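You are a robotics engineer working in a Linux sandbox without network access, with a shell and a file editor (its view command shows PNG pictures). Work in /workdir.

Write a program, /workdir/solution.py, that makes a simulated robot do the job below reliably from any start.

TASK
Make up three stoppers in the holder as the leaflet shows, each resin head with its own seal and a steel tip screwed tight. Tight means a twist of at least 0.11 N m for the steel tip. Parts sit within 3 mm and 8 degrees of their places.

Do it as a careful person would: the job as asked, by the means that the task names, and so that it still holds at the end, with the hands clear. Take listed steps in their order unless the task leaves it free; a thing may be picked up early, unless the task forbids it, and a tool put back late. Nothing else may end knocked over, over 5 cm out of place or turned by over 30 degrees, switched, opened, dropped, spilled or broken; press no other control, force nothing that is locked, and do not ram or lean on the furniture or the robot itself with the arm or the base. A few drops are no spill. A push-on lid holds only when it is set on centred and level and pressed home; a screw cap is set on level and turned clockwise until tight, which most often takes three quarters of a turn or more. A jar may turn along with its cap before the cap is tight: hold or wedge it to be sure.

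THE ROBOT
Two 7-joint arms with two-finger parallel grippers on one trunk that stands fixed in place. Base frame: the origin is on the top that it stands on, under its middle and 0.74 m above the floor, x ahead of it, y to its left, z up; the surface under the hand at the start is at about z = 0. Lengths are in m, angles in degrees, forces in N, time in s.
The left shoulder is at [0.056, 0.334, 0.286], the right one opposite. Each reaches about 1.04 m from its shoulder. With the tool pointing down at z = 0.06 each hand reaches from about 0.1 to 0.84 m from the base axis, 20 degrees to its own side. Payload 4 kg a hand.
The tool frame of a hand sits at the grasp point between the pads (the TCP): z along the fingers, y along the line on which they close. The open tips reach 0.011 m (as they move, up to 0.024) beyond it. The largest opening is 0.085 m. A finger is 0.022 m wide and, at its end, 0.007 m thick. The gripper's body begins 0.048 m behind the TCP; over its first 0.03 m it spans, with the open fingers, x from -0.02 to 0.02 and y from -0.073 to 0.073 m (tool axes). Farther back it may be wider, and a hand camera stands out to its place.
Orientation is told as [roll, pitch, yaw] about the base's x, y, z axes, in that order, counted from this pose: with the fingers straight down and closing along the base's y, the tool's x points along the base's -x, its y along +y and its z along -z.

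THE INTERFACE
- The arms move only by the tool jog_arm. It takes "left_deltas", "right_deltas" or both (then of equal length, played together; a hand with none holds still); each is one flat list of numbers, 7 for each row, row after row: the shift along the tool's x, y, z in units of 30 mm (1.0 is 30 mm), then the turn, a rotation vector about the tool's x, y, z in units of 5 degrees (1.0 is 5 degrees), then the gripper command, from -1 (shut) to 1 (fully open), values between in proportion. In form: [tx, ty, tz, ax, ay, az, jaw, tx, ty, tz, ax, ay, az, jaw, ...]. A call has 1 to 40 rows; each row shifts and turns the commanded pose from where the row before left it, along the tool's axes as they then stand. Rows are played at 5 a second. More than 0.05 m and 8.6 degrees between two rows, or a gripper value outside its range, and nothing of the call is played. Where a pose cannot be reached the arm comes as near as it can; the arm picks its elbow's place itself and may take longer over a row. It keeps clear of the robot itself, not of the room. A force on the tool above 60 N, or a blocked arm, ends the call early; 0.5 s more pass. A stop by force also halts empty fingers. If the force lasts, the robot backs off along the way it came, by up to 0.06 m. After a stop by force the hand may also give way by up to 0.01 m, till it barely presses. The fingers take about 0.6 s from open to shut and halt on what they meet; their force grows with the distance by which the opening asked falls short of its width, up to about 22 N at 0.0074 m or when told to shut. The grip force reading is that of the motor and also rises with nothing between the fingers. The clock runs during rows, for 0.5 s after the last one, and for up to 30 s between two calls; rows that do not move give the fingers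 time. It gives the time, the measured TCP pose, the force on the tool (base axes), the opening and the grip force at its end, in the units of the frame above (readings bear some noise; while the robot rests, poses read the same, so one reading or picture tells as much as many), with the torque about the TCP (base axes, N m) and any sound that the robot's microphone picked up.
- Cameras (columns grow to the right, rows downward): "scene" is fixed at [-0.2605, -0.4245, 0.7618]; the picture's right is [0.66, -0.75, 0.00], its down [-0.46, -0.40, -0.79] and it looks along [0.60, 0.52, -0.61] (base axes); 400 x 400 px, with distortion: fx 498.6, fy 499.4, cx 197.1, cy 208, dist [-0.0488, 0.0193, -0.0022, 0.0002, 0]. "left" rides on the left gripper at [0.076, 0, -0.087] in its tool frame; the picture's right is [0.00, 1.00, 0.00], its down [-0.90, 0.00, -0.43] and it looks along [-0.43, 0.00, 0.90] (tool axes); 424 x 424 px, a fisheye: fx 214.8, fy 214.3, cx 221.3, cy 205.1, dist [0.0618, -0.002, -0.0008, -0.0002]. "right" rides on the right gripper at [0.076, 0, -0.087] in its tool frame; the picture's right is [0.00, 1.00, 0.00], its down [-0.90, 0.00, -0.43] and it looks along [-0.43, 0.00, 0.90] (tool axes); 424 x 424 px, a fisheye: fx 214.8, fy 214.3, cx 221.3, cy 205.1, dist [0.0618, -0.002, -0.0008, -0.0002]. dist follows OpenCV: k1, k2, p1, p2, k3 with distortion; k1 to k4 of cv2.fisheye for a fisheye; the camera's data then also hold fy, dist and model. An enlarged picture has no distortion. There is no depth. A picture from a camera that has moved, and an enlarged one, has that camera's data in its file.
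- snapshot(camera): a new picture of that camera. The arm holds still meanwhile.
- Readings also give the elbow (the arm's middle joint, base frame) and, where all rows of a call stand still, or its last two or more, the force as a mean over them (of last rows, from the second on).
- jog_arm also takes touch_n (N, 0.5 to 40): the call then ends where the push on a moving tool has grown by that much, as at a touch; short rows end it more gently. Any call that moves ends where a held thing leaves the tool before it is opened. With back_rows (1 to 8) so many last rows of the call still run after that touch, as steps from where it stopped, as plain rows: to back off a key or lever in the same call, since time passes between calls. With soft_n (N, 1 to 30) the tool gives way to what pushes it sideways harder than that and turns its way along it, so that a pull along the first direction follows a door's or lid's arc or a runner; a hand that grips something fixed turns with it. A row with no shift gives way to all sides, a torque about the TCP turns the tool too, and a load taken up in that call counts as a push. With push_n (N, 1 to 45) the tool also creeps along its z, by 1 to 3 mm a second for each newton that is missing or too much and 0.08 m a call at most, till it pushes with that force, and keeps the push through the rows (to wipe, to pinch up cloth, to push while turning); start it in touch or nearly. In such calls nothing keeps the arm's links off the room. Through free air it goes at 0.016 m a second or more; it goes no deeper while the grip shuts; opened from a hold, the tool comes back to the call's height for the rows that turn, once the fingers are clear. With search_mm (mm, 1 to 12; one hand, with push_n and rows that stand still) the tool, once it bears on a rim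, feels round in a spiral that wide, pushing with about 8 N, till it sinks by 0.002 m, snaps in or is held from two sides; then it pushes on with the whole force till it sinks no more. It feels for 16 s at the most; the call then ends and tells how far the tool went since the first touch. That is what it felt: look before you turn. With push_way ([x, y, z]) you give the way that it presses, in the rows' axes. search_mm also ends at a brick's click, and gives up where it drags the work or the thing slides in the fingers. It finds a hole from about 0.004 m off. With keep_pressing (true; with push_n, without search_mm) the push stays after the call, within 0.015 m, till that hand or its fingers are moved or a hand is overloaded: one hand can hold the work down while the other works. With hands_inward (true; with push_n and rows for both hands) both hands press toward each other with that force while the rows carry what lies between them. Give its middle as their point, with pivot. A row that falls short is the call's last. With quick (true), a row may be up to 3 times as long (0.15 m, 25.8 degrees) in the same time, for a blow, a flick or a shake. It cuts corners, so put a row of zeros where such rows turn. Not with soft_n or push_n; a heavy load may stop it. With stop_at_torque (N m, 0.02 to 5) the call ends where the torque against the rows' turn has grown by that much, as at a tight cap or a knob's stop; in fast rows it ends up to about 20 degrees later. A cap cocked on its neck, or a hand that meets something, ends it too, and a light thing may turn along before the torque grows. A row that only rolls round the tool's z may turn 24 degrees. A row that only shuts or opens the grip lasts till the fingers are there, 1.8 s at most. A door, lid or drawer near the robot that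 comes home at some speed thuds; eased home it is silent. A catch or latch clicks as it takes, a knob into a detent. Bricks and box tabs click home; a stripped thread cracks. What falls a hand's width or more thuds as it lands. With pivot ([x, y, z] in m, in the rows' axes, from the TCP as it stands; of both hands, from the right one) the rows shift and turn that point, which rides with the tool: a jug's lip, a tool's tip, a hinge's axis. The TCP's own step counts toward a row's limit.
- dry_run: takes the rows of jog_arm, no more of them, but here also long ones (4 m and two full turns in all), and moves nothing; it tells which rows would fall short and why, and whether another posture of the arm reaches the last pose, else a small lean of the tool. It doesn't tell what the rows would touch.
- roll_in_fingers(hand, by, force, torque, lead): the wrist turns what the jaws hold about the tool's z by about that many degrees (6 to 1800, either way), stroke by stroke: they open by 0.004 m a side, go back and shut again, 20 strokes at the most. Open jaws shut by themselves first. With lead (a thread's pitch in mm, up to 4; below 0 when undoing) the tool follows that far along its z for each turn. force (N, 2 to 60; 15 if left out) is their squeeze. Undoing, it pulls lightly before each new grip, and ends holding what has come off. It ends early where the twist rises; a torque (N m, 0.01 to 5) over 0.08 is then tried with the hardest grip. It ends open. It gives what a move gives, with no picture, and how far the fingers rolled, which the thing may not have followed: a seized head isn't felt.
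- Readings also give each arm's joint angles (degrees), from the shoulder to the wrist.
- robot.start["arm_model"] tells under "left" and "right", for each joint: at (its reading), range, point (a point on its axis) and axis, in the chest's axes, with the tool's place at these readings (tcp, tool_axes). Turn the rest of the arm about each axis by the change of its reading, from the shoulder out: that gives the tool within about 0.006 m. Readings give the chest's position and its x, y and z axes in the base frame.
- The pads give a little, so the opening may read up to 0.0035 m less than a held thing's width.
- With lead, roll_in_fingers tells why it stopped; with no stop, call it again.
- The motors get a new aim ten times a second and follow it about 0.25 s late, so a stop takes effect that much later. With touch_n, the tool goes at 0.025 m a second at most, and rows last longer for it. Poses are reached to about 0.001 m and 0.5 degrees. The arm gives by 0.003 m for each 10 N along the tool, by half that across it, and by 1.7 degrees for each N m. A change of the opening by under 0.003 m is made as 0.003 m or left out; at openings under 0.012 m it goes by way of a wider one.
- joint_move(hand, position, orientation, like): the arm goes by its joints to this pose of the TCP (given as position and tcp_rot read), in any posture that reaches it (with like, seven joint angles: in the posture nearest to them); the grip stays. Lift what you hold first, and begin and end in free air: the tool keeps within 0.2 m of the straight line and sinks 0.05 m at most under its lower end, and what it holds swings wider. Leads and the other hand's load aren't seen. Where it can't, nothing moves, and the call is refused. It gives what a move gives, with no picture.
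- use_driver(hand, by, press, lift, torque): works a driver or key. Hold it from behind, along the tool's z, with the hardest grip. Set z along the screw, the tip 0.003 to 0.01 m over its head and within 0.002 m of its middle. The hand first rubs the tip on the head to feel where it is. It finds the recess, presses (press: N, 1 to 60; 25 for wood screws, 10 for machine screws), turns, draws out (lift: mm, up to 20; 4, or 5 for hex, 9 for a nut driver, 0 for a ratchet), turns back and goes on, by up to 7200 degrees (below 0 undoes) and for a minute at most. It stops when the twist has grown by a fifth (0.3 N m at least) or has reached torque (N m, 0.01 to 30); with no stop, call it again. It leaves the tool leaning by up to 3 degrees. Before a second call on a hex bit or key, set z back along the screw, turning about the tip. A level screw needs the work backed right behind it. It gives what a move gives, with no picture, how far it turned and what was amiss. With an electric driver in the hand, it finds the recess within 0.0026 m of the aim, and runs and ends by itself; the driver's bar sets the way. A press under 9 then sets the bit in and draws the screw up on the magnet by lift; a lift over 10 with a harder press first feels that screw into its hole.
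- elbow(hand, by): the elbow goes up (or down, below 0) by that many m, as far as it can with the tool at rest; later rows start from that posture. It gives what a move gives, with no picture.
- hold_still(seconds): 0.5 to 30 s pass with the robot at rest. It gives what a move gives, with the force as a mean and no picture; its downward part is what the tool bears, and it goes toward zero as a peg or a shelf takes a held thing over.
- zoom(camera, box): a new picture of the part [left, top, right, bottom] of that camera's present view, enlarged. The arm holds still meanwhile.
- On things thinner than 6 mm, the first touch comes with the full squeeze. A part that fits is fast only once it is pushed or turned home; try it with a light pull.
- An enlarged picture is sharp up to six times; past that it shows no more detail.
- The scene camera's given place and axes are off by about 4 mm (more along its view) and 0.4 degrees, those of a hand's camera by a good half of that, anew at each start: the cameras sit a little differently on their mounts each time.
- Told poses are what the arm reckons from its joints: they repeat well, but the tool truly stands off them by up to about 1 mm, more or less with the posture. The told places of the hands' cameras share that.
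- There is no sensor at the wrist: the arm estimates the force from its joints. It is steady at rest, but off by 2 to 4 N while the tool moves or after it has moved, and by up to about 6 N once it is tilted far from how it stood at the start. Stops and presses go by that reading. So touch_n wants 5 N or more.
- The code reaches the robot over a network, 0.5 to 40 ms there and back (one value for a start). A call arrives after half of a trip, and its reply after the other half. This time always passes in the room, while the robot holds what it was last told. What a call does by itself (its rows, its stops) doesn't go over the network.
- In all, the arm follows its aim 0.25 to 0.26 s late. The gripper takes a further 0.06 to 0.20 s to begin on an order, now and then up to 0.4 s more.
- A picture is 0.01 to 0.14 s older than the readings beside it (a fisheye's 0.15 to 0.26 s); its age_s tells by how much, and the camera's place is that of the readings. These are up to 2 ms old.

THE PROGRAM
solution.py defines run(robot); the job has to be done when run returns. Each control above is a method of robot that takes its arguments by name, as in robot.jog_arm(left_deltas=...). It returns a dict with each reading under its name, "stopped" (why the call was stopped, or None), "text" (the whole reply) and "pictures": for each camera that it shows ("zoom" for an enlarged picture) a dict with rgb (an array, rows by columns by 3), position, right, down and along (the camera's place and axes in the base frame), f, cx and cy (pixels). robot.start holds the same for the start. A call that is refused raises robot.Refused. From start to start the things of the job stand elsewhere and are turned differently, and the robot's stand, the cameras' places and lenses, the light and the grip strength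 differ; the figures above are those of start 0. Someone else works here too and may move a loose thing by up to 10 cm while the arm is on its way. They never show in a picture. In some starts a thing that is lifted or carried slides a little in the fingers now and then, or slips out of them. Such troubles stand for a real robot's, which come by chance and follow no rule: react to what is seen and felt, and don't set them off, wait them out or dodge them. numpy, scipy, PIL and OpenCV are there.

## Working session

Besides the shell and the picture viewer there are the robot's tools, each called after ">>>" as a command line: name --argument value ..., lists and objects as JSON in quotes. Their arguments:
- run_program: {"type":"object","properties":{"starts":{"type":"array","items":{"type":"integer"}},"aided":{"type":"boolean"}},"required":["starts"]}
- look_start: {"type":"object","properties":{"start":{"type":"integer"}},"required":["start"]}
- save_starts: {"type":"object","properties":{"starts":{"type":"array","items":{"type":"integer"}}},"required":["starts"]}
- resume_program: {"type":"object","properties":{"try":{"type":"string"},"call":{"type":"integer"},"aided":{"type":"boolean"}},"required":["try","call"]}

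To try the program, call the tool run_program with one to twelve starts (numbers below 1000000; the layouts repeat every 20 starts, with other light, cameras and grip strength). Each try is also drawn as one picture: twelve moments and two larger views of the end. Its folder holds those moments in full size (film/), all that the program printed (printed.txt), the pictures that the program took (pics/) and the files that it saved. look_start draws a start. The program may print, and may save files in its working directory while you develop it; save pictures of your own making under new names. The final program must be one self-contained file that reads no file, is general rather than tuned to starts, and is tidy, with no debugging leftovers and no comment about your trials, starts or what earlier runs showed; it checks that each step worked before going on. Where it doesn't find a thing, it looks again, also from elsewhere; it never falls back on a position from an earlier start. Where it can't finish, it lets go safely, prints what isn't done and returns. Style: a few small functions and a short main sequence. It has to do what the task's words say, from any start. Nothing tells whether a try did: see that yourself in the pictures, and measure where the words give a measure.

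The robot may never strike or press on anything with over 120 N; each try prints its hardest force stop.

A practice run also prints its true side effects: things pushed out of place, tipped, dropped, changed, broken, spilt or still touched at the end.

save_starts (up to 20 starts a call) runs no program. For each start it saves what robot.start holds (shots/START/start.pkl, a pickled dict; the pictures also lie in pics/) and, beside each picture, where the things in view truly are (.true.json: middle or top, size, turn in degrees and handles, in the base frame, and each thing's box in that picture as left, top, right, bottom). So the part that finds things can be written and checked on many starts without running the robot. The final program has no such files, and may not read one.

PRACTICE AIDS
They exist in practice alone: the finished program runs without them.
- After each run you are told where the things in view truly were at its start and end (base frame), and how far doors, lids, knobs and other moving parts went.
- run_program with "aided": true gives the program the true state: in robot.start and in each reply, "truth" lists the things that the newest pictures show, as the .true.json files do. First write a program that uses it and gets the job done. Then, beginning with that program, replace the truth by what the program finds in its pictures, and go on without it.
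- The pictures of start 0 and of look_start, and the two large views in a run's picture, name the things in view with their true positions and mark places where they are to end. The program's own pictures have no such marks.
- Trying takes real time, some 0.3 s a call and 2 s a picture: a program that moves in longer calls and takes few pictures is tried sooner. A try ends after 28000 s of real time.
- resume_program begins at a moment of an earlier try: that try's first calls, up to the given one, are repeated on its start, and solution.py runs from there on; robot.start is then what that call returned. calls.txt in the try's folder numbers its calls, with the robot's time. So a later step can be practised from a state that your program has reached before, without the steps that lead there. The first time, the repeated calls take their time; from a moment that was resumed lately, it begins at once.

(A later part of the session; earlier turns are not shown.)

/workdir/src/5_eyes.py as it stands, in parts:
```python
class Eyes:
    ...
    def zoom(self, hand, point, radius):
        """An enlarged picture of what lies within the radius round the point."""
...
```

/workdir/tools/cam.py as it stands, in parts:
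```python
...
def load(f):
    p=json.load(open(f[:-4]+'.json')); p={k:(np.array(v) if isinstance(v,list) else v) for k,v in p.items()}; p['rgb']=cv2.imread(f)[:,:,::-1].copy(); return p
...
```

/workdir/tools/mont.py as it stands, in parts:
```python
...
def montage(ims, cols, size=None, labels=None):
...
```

```bash
cd /workdir; wc -l src/* tools/* tmp/*.py; cat src/1_parts.py src/2_arm.py
```

```text
  142 src/1_parts.py
  154 src/2_arm.py
  186 src/3_motion.py
   10 src/4_vision.py
   47 src/5_eyes.py
   50 tools/base.py
   18 tools/cam.py
   19 tools/kin0.py
   18 tools/mont.py
   31 tmp/collect.py
    7 tmp/e.py
  682 total
"""Make up three bottle stoppers in their holder: heads, then seals, then steel tips.

The hand cameras find the holder, the leaflet and the parts by their outlines. Every arm
posture and path is checked against a model of the room that is built from those pictures.
A part that can't be taken from straight above, such as a tip on its side, is first stood on
a free spot of the bench. Lengths are in metres, angles in degrees, joints in radians.
"""
from dataclasses import dataclass, replace

import cv2
import numpy as np
from scipy.spatial.transform import Rotation

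UP = np.array([0.0, 0.0, 1.0])
FINGERS_DOWN = np.diag([-1.0, 1.0, -1.0])
HANDS = ("left", "right")
FULL_OPENING = 0.085
FINGER_HALF = 0.011

HOLDER_SIZE = np.array([0.068, 0.224, 0.027])
POCKET_PITCH = 0.072
LEAFLET_WIDTH, LEAFLET_DEPTH, LEAFLET_HEIGHT = 0.42, 0.135, 0.265


class Failed(Exception):
    """A step did not work out; it may be tried again after a new look."""


def turn(axis, degrees):
    return Rotation.from_euler(axis, degrees, degrees=True).as_matrix()


def attitude(yaw, tilt=0.0):
    """Tool axes for a yaw and a tilt about the closing line; below 0 the camera is low."""
    return turn("z", yaw) @ turn("y", tilt) @ FINGERS_DOWN


def finger_reach(opening):
    """How far the finger tips stand beyond the TCP."""
    return 0.0237 - 2.1 * (opening - 0.008) ** 2


@dataclass(frozen=True)
class Kind:
    """One sort of part: its shape, its colour and how it sits in a stopper."""
    name: str
    profile: tuple      # (half width, height) pairs from the base up
    flats: int          # 0 for a round part
    tint: tuple         # log(red / green) and log(blue / green), less those of the bench
    length: float
    grip: float         # finger tips over the base, when it is held upright
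    entry: float        # height of the base where it meets its pocket or stud
    seat: float         # height of the base where it comes to rest there
    pitches: tuple      # how far its axis dips when it lies on its side

    @property
    def width(self):
        return 2 * max(half for half, _ in self.profile)

    def corners(self):
        count = self.flats or 24
        angles = (np.arange(count) + 0.5) * 2 * np.pi / count
        ring = np.c_[np.cos(angles), np.sin(angles), np.zeros(count)]
        ring /= np.cos(np.pi / count) if self.flats else 1.0
        return np.vstack([ring * half + UP * height for half, height in self.profile])


def head(name, width, flats, tint):
    profile = ((width / 2, 0.0), (width / 2, 0.0245), (width / 2 - 0.0015, 0.026))
    return Kind(name, profile, flats, tint, 0.055, 0.015, 0.027, 0.015, (0,))


def seal(name, tint):
    profile = ((0.0095, 0.0), (0.011, 0.003), (0.011, 0.019), (0.0095, 0.022))
    return Kind(name, profile, 0, tint, 0.022, 0.004, 0.070, 0.041, (0,))


HEADS = (head("square head", 0.032, 4, (0.4, -1.2)),
         head("six-sided head", 0.036, 6, (-1.3, 0.25)),
         head("eight-sided head", 0.036, 8, (0.4, 1.1)))
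SEALS = (seal("black seal", (-0.25, 0.3)),
         seal("white seal", (-0.25, 0.25)),
         seal("red seal", (1.0, 0.15)))
TIP = Kind("steel tip", ((0.009, 0.0), (0.01, 0.0015), (0.01, 0.013), (0.009, 0.018),
                         (0.0068, 0.024), (0.0038, 0.0295), (0.0015, 0.031)),
           0, (-0.2, 0.2), 0.031, 0.0025, 0.070, 0.066, (8, 13, 22))
TIP_HOME = 0.063


@dataclass(frozen=True, eq=False)
class Part:
    """A part at rest: upright with a flat facing yaw, or on its side pointing to yaw."""
    kind: Kind
    foot: np.ndarray    # the point of the surface under the middle of its base
    yaw: float = 0.0
    pitch: float = None

    @property
    def lying(self):
        return self.pitch is not None

    @property
    def axes(self):
        return turn("z", self.yaw) @ turn("y", 90 + self.pitch if self.lying else 0)

    @property
    def base(self):
        return self.foot - UP * (self.kind.corners() @ self.axes[2]).min()

    @property
    def middle(self):
        return self.base + self.axes[:, 2] * self.kind.profile[-1][1] / 2

    def corners(self):
        return self.kind.corners() @ self.axes.T + self.base

    def moved(self, shift):
        return replace(self, foot=self.foot + shift)

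    def bounds(self):
        """An upright cylinder round the part, as x, y, radius and top."""
        ends = np.vstack([self.corners(), self.base + self.axes[:, 2] * self.kind.length])
        radius = np.linalg.norm((ends - self.middle)[:, :2], axis=1).max()
        return [*self.middle[:2], radius, ends[:, 2].max()]


@dataclass(frozen=True, eq=False)
class Slab:
    """Where the holder's middle, or the middle of the leaflet's front edge, is."""
    foot: np.ndarray
    yaw: float

    def local(self, points):
        return (points - self.foot) @ turn("z", self.yaw)

    def world(self, points):
        return np.asarray(points) @ turn("z", self.yaw).T + self.foot

    def moved(self, shift):
        return replace(self, foot=self.foot + shift)


class Arm:
    """Kinematics of one arm, and the balls that stand for it in clearance checks."""
    SWIVELS = np.radians([0, -20, 20, -45, 45, -70, 70])
    LINK_RADII = np.array([0.062, 0.055, 0.05, 0.05, 0.055, 0.062, 0.052, 0.05, 0.05, 0.056])

    def __init__(self, start, name):
        model = start["arm_model"][name]
        chest, origin = np.array(start["chest axes"]), np.array(start["chest position"])
        self.at, self.limits = np.radians(model["at"]), np.radians(model["range"])
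        self.points = np.array(model["point"]) @ chest + origin
        self.spins = np.array(model["axis"]) @ chest
        self.spins /= np.linalg.norm(self.spins, axis=1, keepdims=True)
        self.tcp = np.array(model["tcp"]) @ chest + origin
        self.tool = Rotation.from_matrix((np.array(model["tool_axes"]) @ chest).T).as_matrix()
        tcp, tool, points, spins = (x[0] for x in self.forward(np.zeros((1, 7))))
        self.straight, self.signs, self.shoulder = tool, np.sign(spins.sum(axis=1)), points[1]
        self.upper, self.fore, self.hand = np.diff([*points[[1, 3, 5], 2], tcp[2]])

    def forward(self, q):
        """TCP, tool axes, joint places and joint axes for each row of joint angles."""
        axes, shift = np.tile(np.eye(3), (len(q), 1, 1)), np.zeros((len(q), 3))
        points, spins = [], []
        for point, spin, angle in zip(self.points, self.spins, (q - self.at).T):
            points.append(axes @ point + shift)
            spins.append(axes @ spin)
            axes = axes @ Rotation.from_rotvec(np.outer(angle, spin)).as_matrix()
            shift = points[-1] - axes @ point
        return axes @ self.tcp + shift, axes @ self.tool, np.stack(points, 1), np.stack(spins, 1)

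    def follow(self, q, places, axes, steps=6):
        """Joint angles for the poses by least motion from q, and whether they get there."""
        for _ in range(steps):
            tcp, tool, points, spins = self.forward(q)
            twist = Rotation.from_matrix(axes @ tool.transpose(0, 2, 1)).as_rotvec()
            error = np.c_[places - tcp, 0.3 * twist]
            rates = np.concatenate([np.cross(spins, tcp[:, None] - points), 0.3 * spins], 2)
            gram = rates.transpose(0, 2, 1) @ rates + 1e-4 * np.eye(6)
            q = q + np.clip(rates @ np.linalg.solve(gram, error[..., None]), -0.3, 0.3)[..., 0]
        return q, (np.linalg.norm(error, axis=1) < 5e-4) & (self.slack(q) > 0.015)

    def slack(self, q):
        return np.minimum(q - self.limits[:, 0], self.limits[:, 1] - q).min(axis=1)

    def postures(self, places, axes):
        """Rough joint angles for each pose, elbow swung and wrist flipped, and whose they are."""
        swivels = len(self.SWIVELS)
        which = np.repeat(np.arange(len(places)), swivels)
        swivel = np.tile(self.SWIVELS, len(places))[:, None]
        line = (places - self.hand * axes[:, :, 2] - self.shoulder)[which]
        span = np.linalg.norm(line, axis=1, keepdims=True)
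        line /= span
        side = np.cross(UP, line)
        side /= np.linalg.norm(side, axis=1, keepdims=True) + 1e-9
        out = np.cos(swivel) * np.cross(line, side) + np.sin(swivel) * side
        rise, inner = (np.arccos(np.clip((a * a + b * b - c * c) / (2 * a * b), -0.999, 0.999))
                       for a, b, c in ((self.upper, span, self.fore), (self.upper, self.fore, span)))
        along, across = np.cos(rise) * line + np.sin(rise) * out, np.sin(rise) * line - np.cos(rise) * out
        upper = np.stack([across, np.cross(along, across), along], 2)
        fore = upper @ Rotation.from_rotvec((np.pi - inner) * [0, 1, 0]).as_matrix()
        shoulder = euler_zyz(upper)
        shoulder = np.where(np.abs(shoulder[0][:, 2:]) < 2.0, *shoulder)
        wrists = euler_zyz(fore.transpose(0, 2, 1) @ axes[which] @ self.straight.T)
        q = np.vstack([np.c_[shoulder, np.pi - inner, wrist] for wrist in wrists]) * self.signs
        near = np.tile(span[:, 0] < self.upper + self.fore, 2) & (self.slack(q) > -0.1)
        return q[near], np.tile(which, 2)[near]

    def balls(self, q, opening, load=0.0):
        """Centres and radii: first the links, then the hand from the wrist to the finger tips."""
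        tcp, tool, points, _ = self.forward(q)
        links = [points[:, a] + share * (points[:, b] - points[:, a])
                 for a, b, shares in ((1, 3, (0, 0.2, 0.4, 0.6, 0.8)), (3, 5, (0, 0.25, 0.5, 0.75, 1)))
                 for share in shares]
        hand = hand_balls(opening, load)
        centres = tcp[:, None] + hand[:, :3] @ tool.transpose(0, 2, 1)
        return np.concatenate([np.stack(links, 1), centres], 1), np.r_[self.LINK_RADII, hand[:, 3]]


def euler_zyz(axes):
    """Both sets of angles about z, y and z that give these axes."""
    first = np.c_[np.arctan2(axes[:, 1, 2], axes[:, 0, 2]), np.arccos(np.clip(axes[:, 2, 2], -1, 1)),
                  np.arctan2(axes[:, 2, 1], -axes[:, 2, 0])]
    second = first * [1, -1, 1] - np.sign(first) * [np.pi, 0, np.pi]
    return first, second


def hand_balls(opening, load):
    """The wrist, the cameras, the gripper and its load as x, y, z and radius in the tool frame."""
    pad, tip = opening / 2, finger_reach(opening)
    half = [(0.0055, pad + 0.0045, tip - 0.0055, 0.0055), (-0.0055, pad + 0.0045, tip - 0.0055, 0.0055),
            (0.004, pad + 0.008, tip - 0.017, 0.0095), (-0.004, pad + 0.008, tip - 0.017, 0.0095),
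            (0.0, pad + 0.012, tip - 0.036, 0.018), (0.0, pad / 2 + 0.032, -0.038, 0.022),
            (0.0, pad / 3 + 0.036, -0.066, 0.025), (0.06, 0.028, -0.153, 0.024)]
    middle = [(0.0, 0.0, -0.255, 0.05), (0.0, 0.0, -0.205, 0.05), (0.0, 0.0, -0.155, 0.05),
              (0.0, 0.0, -0.108, 0.043), (0.0, 0.0, -0.07, 0.032), (0.078, 0.0, -0.1, 0.026),
              (0.0, 0.0, 0.02 if load else -0.07, load)]
    return np.vstack([middle, half, np.array(half) * [1, -1, 1, 1]])


def box_distance(points, low, high):
    outside = np.maximum(low - points, points - high)
    return np.linalg.norm(np.maximum(outside, 0), axis=-1) + np.minimum(outside.max(axis=-1), 0)


def rod_distance(points, start, end):
    start, line = np.asarray(start), np.subtract(end, start)
    share = np.clip((points - start) @ line / (line @ line), 0, 1)
    return np.linalg.norm(points - start - share[..., None] * line, axis=-1)


class Room:
    """What is known to stand on the bench."""

    def __init__(self):
        self.holder = self.leaflet = None
        self.loose = []         # parts that are still to be fitted
        self.others = []        # where small things stand that are no parts
        self.fitted = [[], [], []]

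    def pocket(self, index):
        return self.holder.world([0.0, (1 - index) * POCKET_PITCH, 0.0])

    def floor(self, point):
        """Height of the surface at this place."""
        on_holder = np.all(np.abs(self.holder.local(point))[:2] < HOLDER_SIZE[:2] / 2)
        return HOLDER_SIZE[2] if on_holder else 0.0

    def furniture_distance(self, points):
        """To the leaflet and the holder, and to whatever may stand outside the work area."""
        if self.leaflet is None:
            return np.minimum(np.maximum(points[..., 2] - LEAFLET_HEIGHT, 0.3 - points[..., 0]),
                              points[..., 2] - 0.1)
        x, y, z = np.moveaxis(self.leaflet.local(points), -1, 0)
        slope = np.array([-LEAFLET_HEIGHT, LEAFLET_DEPTH]) / np.hypot(LEAFLET_HEIGHT, LEAFLET_DEPTH)
        leaflet = np.maximum.reduce([slope[0] * x + slope[1] * z, np.abs(y) - LEAFLET_WIDTH / 2,
                                     z - LEAFLET_HEIGHT]) - 0.008
        holder = box_distance(self.holder.local(points), -HOLDER_SIZE / 2, HOLDER_SIZE * [0.5, 0.5, 1])
        x, y, z = np.moveaxis(points - self.holder.foot, -1, 0)
        clutter = np.maximum(z - 0.07, 0.45 - np.abs(y))
        behind = np.maximum(z - 0.3, np.minimum(0.3 - x, np.maximum(0.1 - x, 0.52 - np.abs(y))))
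        return np.minimum.reduce([leaflet, holder, clutter, behind, 0.42 - x, 0.74 + y])

    def things_distance(self, points, ignore=None):
        parts = [part for part in self.loose + sum(self.fitted, []) if part is not ignore]
        cylinders = [part.bounds() for part in parts] + [[x, y, 0.02, 0.05] for x, y, _ in self.others]
        distance, low = np.ones(points.shape[:-1]), points[..., 2] < 0.2
        if cylinders:
            x, y, radius, top = np.array(cylinders).T
            near = points[low][:, None]
            beside, above = np.hypot(near[..., 0] - x, near[..., 1] - y) - radius, near[..., 2] - top
            distance[low] = (np.hypot(np.maximum(beside, 0), np.maximum(above, 0))
                             + np.minimum(np.maximum(beside, above), 0)).min(axis=1)
        return distance
```

```bash
cd /workdir; cat src/3_motion.py src/4_vision.py src/5_eyes.py tmp/collect.py
```

```text
@dataclass(frozen=True, eq=False)
class Aim:
    """A pose of the tool, the pose from which it is approached, and how little it is liked."""
    place: np.ndarray
    axes: np.ndarray
    approach: np.ndarray
    cost: float = 0.0
    part: Part = None       # the part as it will stand, if the pose is for putting it down


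@dataclass(frozen=True, eq=False)
class Plan:
    """An aim with the hand for it and the arm's posture at the start of the approach."""
    hand: str
    aim: Aim
    posture: np.ndarray
    cost: float


class Body:
    """The robot's two arms, moved so that they keep clear of the room and of each other."""
    PARKED = np.radians([-120, -5, 0, 120, 0, 60, 90])

    def __init__(self, robot, room):
        self.robot, self.room, self.state = robot, room, dict(robot.start)
        self.arms = {hand: Arm(robot.start, hand) for hand in HANDS}
        self.opening = {hand: FULL_OPENING for hand in HANDS}
        self.load = {hand: None for hand in HANDS}
        self.dice = np.random.default_rng(0)

    def call(self, control, **arguments):
        try:
            reply = getattr(self.robot, control)(**arguments)
        except self.robot.Refused as refusal:
            raise Failed(f"{control} was refused: {refusal}") from refusal
        self.state.update(reply)
        for hand, kind in self.load.items():
            if kind and self.width(hand) < kind.width - 0.005:
                self.load[hand] = None
                raise Failed(f"the {kind.name} slipped out of the fingers")
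        return reply

    def pose(self, hand):
        return np.array(self.state[f"{hand}_position"]), turn("xyz", self.state[f"{hand}_tcp_rot"]) @ FINGERS_DOWN

    def joints(self, hand):
        return np.radians(self.state[f"{hand}_joint angles"])

    def width(self, hand):
        return self.state[f"{hand}_gripper_width"]

    def robot_distance(self, points, hands=HANDS):
        """To the trunk and the arms' feet and, as they now stand, to the arms of these hands."""
        gaps = [box_distance(points, np.array([-0.1, -0.035, 0.07]), np.array([0.08, 0.035, 0.125])),
                rod_distance(points, (0, 0, -0.05), (0, 0, 0.04)) - 0.05,
                rod_distance(points, (0, 0, 0.1), (-0.26, 0, 1.1)) - 0.025]
        gaps += [rod_distance(points, arm.shoulder * [1, 1, 0], arm.shoulder) - 0.052 for arm in self.arms.values()]
        for hand in hands:
            centres, radii = self.arms[hand].balls(self.joints(hand)[None], self.width(hand))
            gaps += [np.linalg.norm(points - centre, axis=-1) - radius
                     for centre, radius in zip(centres[0], radii) if radius > 0.02]
        return np.minimum.reduce(gaps)

    def clearance(self, hand, q, opening, load=0.0, ignore=None, alone=False):
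        """For each posture the least gap, to the room and (less a margin) to the robot."""
        centres, radii = self.arms[hand].balls(q, opening, load)
        room = np.minimum(self.room.furniture_distance(centres), self.room.things_distance(centres, ignore))
        bench = centres[..., 2] - radii + np.where(radii < 0.02, 0.01, -0.005)
        others = [] if alone else [other for other in HANDS if other != hand]
        robot = self.robot_distance(centres[:, 3:], others) - radii[3:] - 0.008
        own = np.linalg.norm(centres[:, :5, None] - centres[:, None, 10:], axis=-1) - radii[:5, None] - radii[10:]
        return np.minimum.reduce([gap.reshape(len(q), -1).min(axis=1)
                                  for gap in (room - radii, bench, robot, own - 0.008)])

    def plans(self, aims, opening, hands=HANDS, ignore=None):
        """The aims that can be reached and approached with room to spare, the best first."""
        found = []
        places, axes, approaches = (np.array([getattr(aim, name) for aim in aims])
                                    for name in ("place", "axes", "approach"))
        for hand in hands if aims else ():
            arm = self.arms[hand]
            q, which = arm.postures(places, axes)
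            gap, slack = np.ones(len(q)), np.ones(len(q))
            for share in (0.0, 0.3, 0.65, 1.0) if approaches.any() else (0.0,):
                if len(q):
                    q, reached = arm.follow(q, (places + share * approaches)[which], axes[which])
                    gap = np.minimum(gap, self.clearance(hand, q, opening, ignore=ignore, alone=True))
                    slack = np.minimum(slack, arm.slack(q))
                    q, which, gap, slack = (x[reached & (gap > 0)] for x in (q, which, gap, slack))
            costs = (0.25 * np.abs(q - self.joints(hand)).max(axis=1) + 0.4 * np.abs(q[:, 2])
                     + 0.3 * (np.abs(q[:, 4]) > 1.8) + 6 * np.maximum(0.25 - slack, 0)
                     + 2 * np.maximum(0.8 - q[:, 3], 0) + 150 * np.maximum(0.01 - gap, 0))
            for index in np.unique(which):
                best = np.argmin(np.where(which == index, costs, np.inf))
                found.append(Plan(hand, aims[index], q[best], costs[best] + aims[index].cost))
        return sorted(found, key=lambda plan: plan.cost)

    def route(self, hand, goal):
        """Postures that lead to the goal on clear straight lines in joint space."""
        arm, start = self.arms[hand], self.joints(hand)
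        opening, load = max(self.width(hand), 0.02), 0.028 if self.load[hand] else 0.0
        ends = self.clearance(hand, np.array([start, goal]), opening, load)
        for spread in (0.0, 0.15, 0.25, 0.4, 0.4, 0.6, 0.6, 0.9, 0.9):
            count = 40 if spread else 1
            detour = spread * (self.dice.normal(size=(count, 1, 7)) + 0.5 * self.dice.normal(size=(count, 2, 7)))
            vias = start + np.array([[0.25], [0.75]]) * (goal - start) + detour
            vias = np.clip(vias, arm.limits[:, 0] + 0.05, arm.limits[:, 1] - 0.05) if spread else vias
            ways = np.concatenate([np.tile(start, (count, 1, 1)), vias, np.tile(goal, (count, 1, 1))], 1)
            for way in sorted(ways, key=lambda way: np.linalg.norm(np.diff(way, axis=0), axis=1).sum()):
                q = np.vstack([subdivide(a, b, 0.05) for a, b in zip(way, way[1:])])
                from_ends = np.abs(q[:, None] - [start, goal]).max(axis=2)
                needed = np.minimum(0.025, (ends - 0.003 + 0.05 * from_ends).min(axis=1))
                if np.all(self.clearance(hand, q, opening, load) > needed):
                    return way if spread else way[[0, -1]]
        raise Failed(f"there is no clear way for the {hand} arm")

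    def travel(self, hand, goal):
        way = self.route(hand, goal)
        for q in np.vstack([subdivide(a, b, 0.9) for a, b in zip(way, way[1:])]):
            tcp, tool, _, _ = self.arms[hand].forward(q[None])
            angles = Rotation.from_matrix(tool[0] @ FINGERS_DOWN).as_euler("xyz", degrees=True)
            reply = self.call("joint_move", hand=hand, position=tcp[0].tolist(),
                              orientation=angles.tolist(), like=np.degrees(q).tolist())
            if reply["stopped"]:
                raise Failed(f"the {hand} arm was stopped on its way: {reply['stopped']}")

    def park(self, hand):
        if np.abs(self.joints(hand) - self.PARKED).max() > 0.5:
            self.travel(hand, self.PARKED)

    def go_to(self, plans):
        """Go to the start of the first plan whose approach the robot also finds to be in reach."""
        for plan in plans[:6]:
            self.park(HANDS[plan.hand == "left"])
            try:
                self.travel(plan.hand, plan.posture)
            except Failed:
                if np.abs(self.joints(plan.hand) - plan.posture).max() > 0 and self.state["stopped"]:
                    raise
                continue
            rows = self.rows(plan.hand, plan.aim.place, plan.aim.axes, 0.02)
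            if not plan.aim.approach.any() or "fall short" not in self.robot.dry_run(**rows)["text"]:
                return plan
        raise Failed("no posture reaches the place")

    def rows(self, hand, place, axes, step):
        """Arguments for jog_arm that lead straight to a pose."""
        tcp, tool = self.pose(hand)
        twist = Rotation.from_matrix(tool.T @ axes).as_rotvec(degrees=True)
        count = int(np.clip(np.ceil(max(np.linalg.norm(place - tcp) / step, np.linalg.norm(twist) / 6)), 1, 40))
        rows = []
        for _ in range(count):
            rows += [*(place - tcp) @ tool / count / 0.03, *twist / count / 5, self.jaw(hand)]
            tool = tool @ Rotation.from_rotvec(twist / count, degrees=True).as_matrix()
        return {f"{hand}_deltas": [float(x) for x in rows]}

    def jaw(self, hand):
        return 2 * self.opening[hand] / FULL_OPENING - 1

    def jog(self, hand, place, axes=None, step=0.015, **options):
        axes = self.pose(hand)[1] if axes is None else axes
        return self.call("jog_arm", **self.rows(hand, place, axes, step), **options)

    def stay(self, hand, count=1, **options):
        return self.call("jog_arm", **{f"{hand}_deltas": [0, 0, 0, 0, 0, 0, self.jaw(hand)] * count}, **options)

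    def set_jaws(self, hand, opening):
        self.opening[hand], self.load[hand] = opening, None
        self.stay(hand)

    def feel_down(self, hand, place, axes, force=7):
        """Move slowly to the pose till the tool bears on something; tells how far short it ends."""
        for _ in range(4):
            before = self.pose(hand)[0][2]
            stopped = self.jog(hand, place, axes, 0.003, touch_n=force)["stopped"]
            short = self.pose(hand)[0][2] - place[2]
            if not stopped or short < 0.004 or before - place[2] - short < 0.001:
                break
        return short


def subdivide(start, end, step):
    count = max(1, int(np.ceil(np.abs(end - start).max() / step)))
    return np.linspace(start, end, count + 1)[1:]


class Picture:
    """An enlarged picture with its camera, whose place is mended by a known offset."""

    def __init__(self, data, offset):
        self.axes = np.array([data["right"], data["down"], data["along"]])
        self.eye = data["position"] + offset @ self.axes
        self.f, self.centre = data["f"], np.array([data["cx"], data["cy"]])
        self.rgb = np.asarray(data["rgb"])


class Eyes:
    """The hand cameras: brings one over a place and takes enlarged pictures."""
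    SIGHT = turn("y", -10) @ UP     # a line of sight in the tool frame that passes the fingers

    def __init__(self, body):
        self.body, self.room = body, body.room
        self.lens, self.mount, self.offset = {}, {}, {hand: np.zeros(3) for hand in HANDS}
        for hand in HANDS:
            lens, (tcp, tool) = body.robot.start["pictures"][hand], body.pose(hand)
            self.lens[hand] = lens
            self.mount[hand] = ((lens["position"] - tcp) @ tool,
                                np.array([lens["right"], lens["down"], lens["along"]]) @ tool)

    def viewpoints(self, point, distance, yaws=range(0, 360, 30), hands=HANDS):
        """Plans for a free view of the point, the steepest first."""
        aims = []
        for yaw in yaws:
            for tilt in (10, -2, 22, -15, 35, -30):
                axes = attitude(yaw, tilt)
                sight = axes @ self.SIGHT
                line = point - np.outer(np.arange(0.05, distance, 0.02), sight)
                if self.body.robot_distance(line, ()).min() > 0.012:
                    place = point - distance * sight - axes @ self.mount[hands[0]][0]
                    aims.append(Aim(place, axes, np.zeros(3), abs(tilt - 10) / 20))
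        return self.body.plans(aims, FULL_OPENING, hands)

    def zoom(self, hand, point, radius):
        """An enlarged picture of what lies within the radius round the point."""
        (tcp, tool), (eye, axes), lens = self.body.pose(hand), self.mount[hand], self.lens[hand]
        ray = axes @ ((point - tcp) @ tool - eye)
        angle = np.arctan2(np.hypot(*ray[:2]), ray[2])
        reach = lens["f"] * angle * (1 + lens["dist"][0] * angle ** 2)
        middle = np.array([lens["cx"], lens["cy"]]) + reach * ray[:2] / (np.hypot(*ray[:2]) + 1e-9)
        half = max(lens["f"] * np.arctan(radius / np.linalg.norm(ray)), 16)
        middle = np.clip(middle, half, len(lens["rgb"]) - half)
        box = np.r_[middle - half, middle + half].round().astype(int).tolist()
        return Picture(self.body.call("zoom", camera=hand, box=box)["pictures"]["zoom"], self.offset[hand])

    def settle(self):
        self.body.call("hold_still", seconds=0.5)

    def look_at(self, point, distance, radius, **choices):
        hand = self.body.go_to(self.viewpoints(point, distance, **choices)).hand
        self.settle()
        return hand, self.zoom(hand, point, radius)


import time, json
def run(robot):
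    room=Room(); body=Body(robot,room); eyes=Eyes(body); log=[]
    T={t['name']+str(t['centre']):t for t in robot.start['truth']}
    def note(tag):
        log.append(tag); print(tag, round(body.state['time_s']), round(time.process_time()), flush=True)
    for hand in HANDS:
        tcp,_=body.pose(hand); body.jog(hand,np.array([tcp[0]-0.03,tcp[1],max(tcp[2],0.33)]),step=0.03); body.jog(hand,np.array([0.32,tcp[1],0.35]),step=0.03)
    hand,pic=eyes.look_at(np.array([0.33,-0.1,0]),0.55,0.45,yaws=(0,)); note('overview')
    T.update({t['name']+str(t['centre']):t for t in body.state['truth']})
    L=[t for t in T.values() if t['name']=='leaflet'][0]; yaw=L['yaw']+90
    room.leaflet=Slab(np.array([*L['centre'][:2],0])-turn('z',yaw)@[0.0965,0,0],yaw)
    HY={0:.46,1:.21,2:.21,3:.46,4:.26,5:.46,6:.31,7:.41,8:.36,9:.41,10:.26,11:.36,12:.31,13:.21,14:.46,15:.36,16:.26,17:.16,18:.26,19:.31}
    LX={0:.591,1:.507,2:.515,3:.618,4:.52,5:.602,6:.562,7:.556,8:.466,9:.564,10:.587,11:.61,12:.616,13:.615,14:.599,15:.507,16:.618,17:.564,18:.563,19:.584}
    LY={0:.118,1:-.107,2:-.238,3:-.003,4:-.13,5:.015,6:-.098,7:-.026,8:-.136,9:-.025,10:-.273,11:-.072,12:-.195,13:-.263,14:-.024,15:-.195,16:-.191,17:-.275,18:-.16,19:-.241}
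    HX=[.44,.34,.34,.44,.34,.44,.39,.39,.34,.39,.44,.44,.44,.44,.44,.39,.44,.39,.39,.44]
    k=min(range(20),key=lambda i:abs(LX[i]-L['centre'][0])+abs(LY[i]-L['centre'][1]))
    room.holder=Slab(np.array([HX[k]-0.12,HY[k]-0.435,0]),0.0)
    for hand in HANDS:
        for yaws in (range(-150,0,30),range(30,180,30)):
            eyes.look_at(room.holder.foot+0.027*UP,0.28,0.135,yaws=yaws,hands=(hand,)); note('holder '+hand)
    for dy,x in ((-0.28,0.17),(-0.28,0.4),(0,0.4),(0,0.17),(0.26,0.17),(0.26,0.4)):
        c=np.array([x,room.holder.foot[1]+dy,0]); hand,pic=eyes.look_at(c,0.48,0.18); note('tile')
        for t in body.state['truth']:
            T[t['name']+str(t['centre'])]=t
            if any(w in t['name'] for w in('resin','seal','steel')) and np.abs(np.array(t['centre'])-c)[:2].max()<0.15:
                eyes.zoom(hand,np.array(t['centre']),0.045); note('far '+t['name'])
    for t in sorted(T.values(),key=lambda t:-t['centre'][1]):
        if any(w in t['name'] for w in('resin','seal','steel')):
            eyes.look_at(np.array(t['centre'])+[0.004,-0.003,0],0.23,0.045); note('near '+t['name'])
    json.dump({'log':log,'truth':list(T.values()),'holder':room.holder.foot.tolist()},open('log.json','w'))
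```

```bash
cd /workdir; cat tools/mont.py tools/cam.py; for s in 1 8 17; do ls runs/011_start$s/pics | head -100 | tr '\n' ' '; echo; python3 -c "
import json;d=json.load(open('runs/011_start$s/log.json'));print(d['log']);print(d['holder'])"; done; python3 -c "
import json;d=json.load(open('runs/011_start1/log.json'))
for t in d['truth']: print(t)"
```

```text
import sys, cv2, numpy as np
def montage(ims, cols, size=None, labels=None):
    out=[]
    for i,im in enumerate(ims):
        if size:
            s=size/max(im.shape[:2]); im=cv2.resize(im,None,fx=s,fy=s,interpolation=cv2.INTER_CUBIC if s>1 else cv2.INTER_AREA)
        im=im.copy()
        if labels: cv2.putText(im,labels[i],(2,12),cv2.FONT_HERSHEY_SIMPLEX,0.4,(0,255,255),1)
        out.append(im)
    H=max(i.shape[0] for i in out); W=max(i.shape[1] for i in out)
    rows=(len(out)+cols-1)//cols
    M=np.zeros((rows*H,cols*W,3),np.uint8)
    for i,im in enumerate(out):
        r,c=divmod(i,cols); M[r*H:r*H+im.shape[0],c*W:c*W+im.shape[1]]=im
    return M
if __name__=='__main__':
    o,cols,size=sys.argv[1],int(sys.argv[2]),int(sys.argv[3]); fs=sys.argv[4:]
    cv2.imwrite(o,montage([cv2.imread(f) for f in fs],cols,size,[f.replace('/pics','').replace('runs/','').replace('shots/','').replace('.png','') for f in fs]))
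import numpy as np, cv2, json
def load(f):
    p=json.load(open(f[:-4]+'.json')); p={k:(np.array(v) if isinstance(v,list) else v) for k,v in p.items()}; p['rgb']=cv2.imread(f)[:,:,::-1].copy(); return p
def project(p,X):
    q=(np.asarray(X,float)-p['position'])@np.array([p['right'],p['down'],p['along']]).T
    x,y,z=q[...,0],q[...,1],q[...,2]; r=np.hypot(x,y)+1e-12
    if p.get('model')=='fisheye':
        t=np.arctan2(r,z); k=p['dist']; s=t*(1+k[0]*t**2+k[1]*t**4+k[2]*t**6+k[3]*t**8)/r; a,b=x*s,y*s
    else:
        z=np.maximum(z,1e-6); a,b=x/z,y/z
        if 'dist' in p:
            k=p['dist']; r2=a*a+b*b; g=1+k[0]*r2+k[1]*r2*r2
            a,b=a*g+2*k[2]*a*b+k[3]*(r2+2*a*a),b*g+k[2]*(r2+2*b*b)+2*k[3]*a*b
    return np.stack([p['cx']+p['f']*a,p['cy']+p.get('fy',p['f'])*b],-1)
def rect(p,x0,x1,y0,y1,res,z=0):
    X,Y=np.meshgrid(np.arange(x1,x0,-res),np.arange(y1,y0,-res),indexing='ij')
    uv=project(p,np.stack([X,Y,X*0+z],-1)).astype(np.float32)
    return cv2.remap(p['rgb'],uv[...,0],uv[...,1],cv2.INTER_LINEAR)
000_left.json 000_left.png 000_right.json 000_right.png 000_scene.json 000_scene.png 015_zoom.json 015_zoom.png 019_zoom.json 019_zoom.png 023_zoom.json 023_zoom.png 036_zoom.json 036_zoom.png 041_zoom.json 041_zoom.png 046_zoom.json 046_zoom.png 047_zoom.json 047_zoom.png 048_zoom.json 048_zoom.png 052_zoom.json 052_zoom.png 053_zoom.json 053_zoom.png 054_zoom.json 054_zoom.png 057_zoom.json 057_zoom.png 058_zoom.json 058_zoom.png 059_zoom.json 059_zoom.png 063_zoom.json 063_zoom.png 064_zoom.json 064_zoom.png 068_zoom.json 068_zoom.png 069_zoom.json 069_zoom.png 070_zoom.json 070_zoom.png 073_zoom.json 073_zoom.png 074_zoom.json 074_zoom.png 080_zoom.json 080_zoom.png 084_zoom.json 084_zoom.png 087_zoom.json 087_zoom.png 091_zoom.json 091_zoom.png 094_zoom.json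 094_zoom.png 098_zoom.json 098_zoom.png 101_zoom.json 101_zoom.png 106_zoom.json 106_zoom.png 110_zoom.json 110_zoom.png 
['overview', 'holder left', 'holder left', 'holder right', 'holder right', 'tile', 'far ribbed seal', 'far ribbed seal', 'tile', 'far ribbed seal', 'far steel tip', 'tile', 'far ribbed seal', 'far steel tip', 'tile', 'far steel tip', 'tile', 'far square resin head', 'far eight-sided resin head', 'tile', 'far six-sided resin head', 'near six-sided resin head', 'near square resin head', 'near eight-sided resin head', 'near steel tip', 'near ribbed seal', 'near steel tip', 'near ribbed seal', 'near ribbed seal', 'near steel tip']
[0.22000000000000003, -0.225, 0.0]
000_left.json 000_left.png 000_right.json 000_right.png 000_scene.json 000_scene.png 015_zoom.json 015_zoom.png 030_zoom.json 030_zoom.png 033_zoom.json 033_zoom.png 047_zoom.json 047_zoom.png 052_zoom.json 052_zoom.png 057_zoom.json 057_zoom.png 060_zoom.json 060_zoom.png 064_zoom.json 064_zoom.png 065_zoom.json 065_zoom.png 068_zoom.json 068_zoom.png 069_zoom.json 069_zoom.png 070_zoom.json 070_zoom.png 071_zoom.json 071_zoom.png 072_zoom.json 072_zoom.png 073_zoom.json 073_zoom.png 077_zoom.json 077_zoom.png 078_zoom.json 078_zoom.png 079_zoom.json 079_zoom.png 080_zoom.json 080_zoom.png 084_zoom.json 084_zoom.png 085_zoom.json 085_zoom.png 088_zoom.json 088_zoom.png 092_zoom.json 092_zoom.png 095_zoom.json 095_zoom.png 101_zoom.json 101_zoom.png 104_zoom.json 104_zoom.png 118_zoom.json 118_zoom.png 121_zoom.json 121_zoom.png 125_zoom.json 125_zoom.png 128_zoom.json 128_zoom.png 
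['overview', 'holder left', 'holder left', 'holder right', 'holder right', 'tile', 'tile', 'tile', 'far steel tip', 'tile', 'far ribbed seal', 'far ribbed seal', 'far steel tip', 'far steel tip', 'far steel tip', 'tile', 'far square resin head', 'far six-sided resin head', 'far eight-sided resin head', 'tile', 'far square resin head', 'near square resin head', 'near eight-sided resin head', 'near six-sided resin head', 'near steel tip', 'near steel tip', 'near ribbed seal', 'near ribbed seal', 'near steel tip', 'near ribbed seal']
[0.22000000000000003, -0.07500000000000001, 0.0]
000_left.json 000_left.png 000_right.json 000_right.png 000_scene.json 000_scene.png 016_zoom.json 016_zoom.png 019_zoom.json 019_zoom.png 023_zoom.json 023_zoom.png 037_zoom.json 037_zoom.png 042_zoom.json 042_zoom.png 047_zoom.json 047_zoom.png 050_zoom.json 050_zoom.png 051_zoom.json 051_zoom.png 055_zoom.json 055_zoom.png 056_zoom.json 056_zoom.png 057_zoom.json 057_zoom.png 058_zoom.json 058_zoom.png 059_zoom.json 059_zoom.png 062_zoom.json 062_zoom.png 063_zoom.json 063_zoom.png 068_zoom.json 068_zoom.png 069_zoom.json 069_zoom.png 070_zoom.json 070_zoom.png 074_zoom.json 074_zoom.png 075_zoom.json 075_zoom.png 076_zoom.json 076_zoom.png 079_zoom.json 079_zoom.png 083_zoom.json 083_zoom.png 086_zoom.json 086_zoom.png 091_zoom.json 091_zoom.png 095_zoom.json 095_zoom.png 098_zoom.json 098_zoom.png 102_zoom.json 102_zoom.png 105_zoom.json 105_zoom.png 108_zoom.json 108_zoom.png 
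['overview', 'holder left', 'holder left', 'holder right', 'holder right', 'tile', 'tile', 'far steel tip', 'tile', 'far ribbed seal', 'far ribbed seal', 'far steel tip', 'far steel tip', 'tile', 'far ribbed seal', 'tile', 'far square resin head', 'far six-sided resin head', 'tile', 'far six-sided resin head', 'far eight-sided resin head', 'near six-sided resin head', 'near eight-sided resin head', 'near square resin head', 'near steel tip', 'near ribbed seal', 'near ribbed seal', 'near ribbed seal', 'near steel tip', 'near steel tip']
[0.27, -0.275, 0.0]
{'name': 'square resin head', 'centre': [0.235, 0.017, 0.028], 'size': [0.032, 0.032, 0.055], 'yaw': 83.0, 'tilt': 0, 'foot_top_z': [0.0, 0.055]}
{'name': 'ribbed seal', 'centre': [0.26, -0.393, 0.011], 'size': [0.022, 0.022, 0.022], 'yaw': -134.0, 'tilt': 0, 'foot_top_z': [0.0, 0.022]}
{'name': 'six-sided resin head', 'centre': [0.357, 0.091, 0.028], 'size': [0.042, 0.036, 0.055], 'yaw': 38.0, 'tilt': 0, 'foot_top_z': [0.0, 0.055]}
{'name': 'ribbed seal', 'centre': [0.341, -0.212, 0.011], 'size': [0.022, 0.022, 0.022], 'yaw': -171.0, 'tilt': 0, 'foot_top_z': [0.0, 0.022]}
{'name': 'eight-sided resin head', 'centre': [0.166, -0.071, 0.028], 'size': [0.036, 0.036, 0.055], 'yaw': -168.0, 'tilt': 0, 'foot_top_z': [0.0, 0.055]}
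{'name': 'ribbed seal', 'centre': [0.102, -0.396, 0.011], 'size': [0.022, 0.022, 0.022], 'yaw': -100.0, 'tilt': 0, 'foot_top_z': [0.0, 0.022]}
{'name': 'steel tip', 'centre': [0.35, -0.28, 0.009], 'size': [0.02, 0.02, 0.031], 'yaw': -130.0, 'tilt': 98, 'foot_top_z': [-0.003, 0.021]}
{'name': 'steel tip', 'centre': [0.097, -0.182, 0.009], 'size': [0.02, 0.02, 0.031], 'yaw': 68.0, 'tilt': 103, 'foot_top_z': [-0.006, 0.024]}
{'name': 'steel tip', 'centre': [0.34, -0.501, 0.009], 'size': [0.02, 0.02, 0.031], 'yaw': -152.0, 'tilt': 103, 'foot_top_z': [-0.006, 0.024]}
{'name': 'leaflet', 'centre': [0.507, -0.107, 0.133], 'size': [0.42, 0.193, 0.265], 'yaw': -93.0, 'tilt': 0, 'foot_top_z': [0.0, 0.265]}
{'name': 'lid', 'centre': [0.565, -0.705, 0.173], 'size': [0.066, 0.066, 0.051], 'yaw': -115.0, 'tilt': 0, 'foot_top_z': [0.147, 0.199]}
{'name': 'spray can', 'centre': [0.565, -0.705, 0.089], 'size': [0.066, 0.066, 0.179], 'yaw': -115.0, 'tilt': 0, 'foot_top_z': [0.0, 0.179]}
{'name': 'pouring funnel', 'centre': [0.34, 0.21, 0.027], 'size': [0.042, 0.042, 0.042], 'yaw': 90.0, 'tilt': 0, 'foot_top_z': [0.006, 0.048]}
{'name': 'mould box base', 'centre': [0.22, 0.545, 0.049], 'size': [0.256, 0.136, 0.097], 'yaw': -90.0, 'tilt': 0, 'foot_top_z': [0.0, 0.097]}
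{'name': 'faceted stopper pattern', 'centre': [0.165, 0.325, 0.023], 'size': [0.028, 0.028, 0.045], 'yaw': -90.0, 'tilt': 0, 'foot_top_z': [0.0, 0.045]}
{'name': 'thumb nut', 'centre': [0.235, 0.17, 0.008], 'size': [0.027, 0.027, 0.015], 'yaw': 90.0, 'tilt': 0, 'foot_top_z': [0.0, 0.015]}
{'name': 'thumb nut', 'centre': [0.165, 0.17, 0.008], 'size': [0.027, 0.027, 0.015], 'yaw': 90.0, 'tilt': 0, 'foot_top_z': [0.0, 0.015]}
{'name': 'ball stopper pattern', 'centre': [0.245, 0.245, 0.022], 'size': [0.028, 0.026, 0.045], 'yaw': -90.0, 'tilt': 0, 'foot_top_z': [0.0, 0.045]}
{'name': 'funnel block', 'centre': [0.34, 0.21, 0.01], 'size': [0.06, 0.06, 0.02], 'yaw': -90.0, 'tilt': 0, 'foot_top_z': [0.0, 0.02]}
```

```bash
cd /workdir; for s in 1 8 17; do python3 - <<EOF
import json,glob,cv2,sys
sys.path.insert(0,'tools')
from mont import montage
d=json.load(open('runs/011_start$s/log.json'));fs=sorted(glob.glob('runs/011_start$s/pics/*zoom.png'))
big=[(f,l) for f,l in zip(fs,d['log']) if not l.startswith(('far','near'))]
cv2.imwrite('tmp/big$s.png',montage([cv2.imread(f) for f,l in big],4,400,[f[-12:-9]+l for f,l in big]))
sm=[(f,l) for f,l in zip(fs,d['log']) if l.startswith(('far','near'))]
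cv2.imwrite('tmp/sm$s.png',montage([cv2.imread(f) for f,l in sm],6,260,[f[-12:-9]+l for f,l in sm]))
EOF
done
```

```text
(no output)
```

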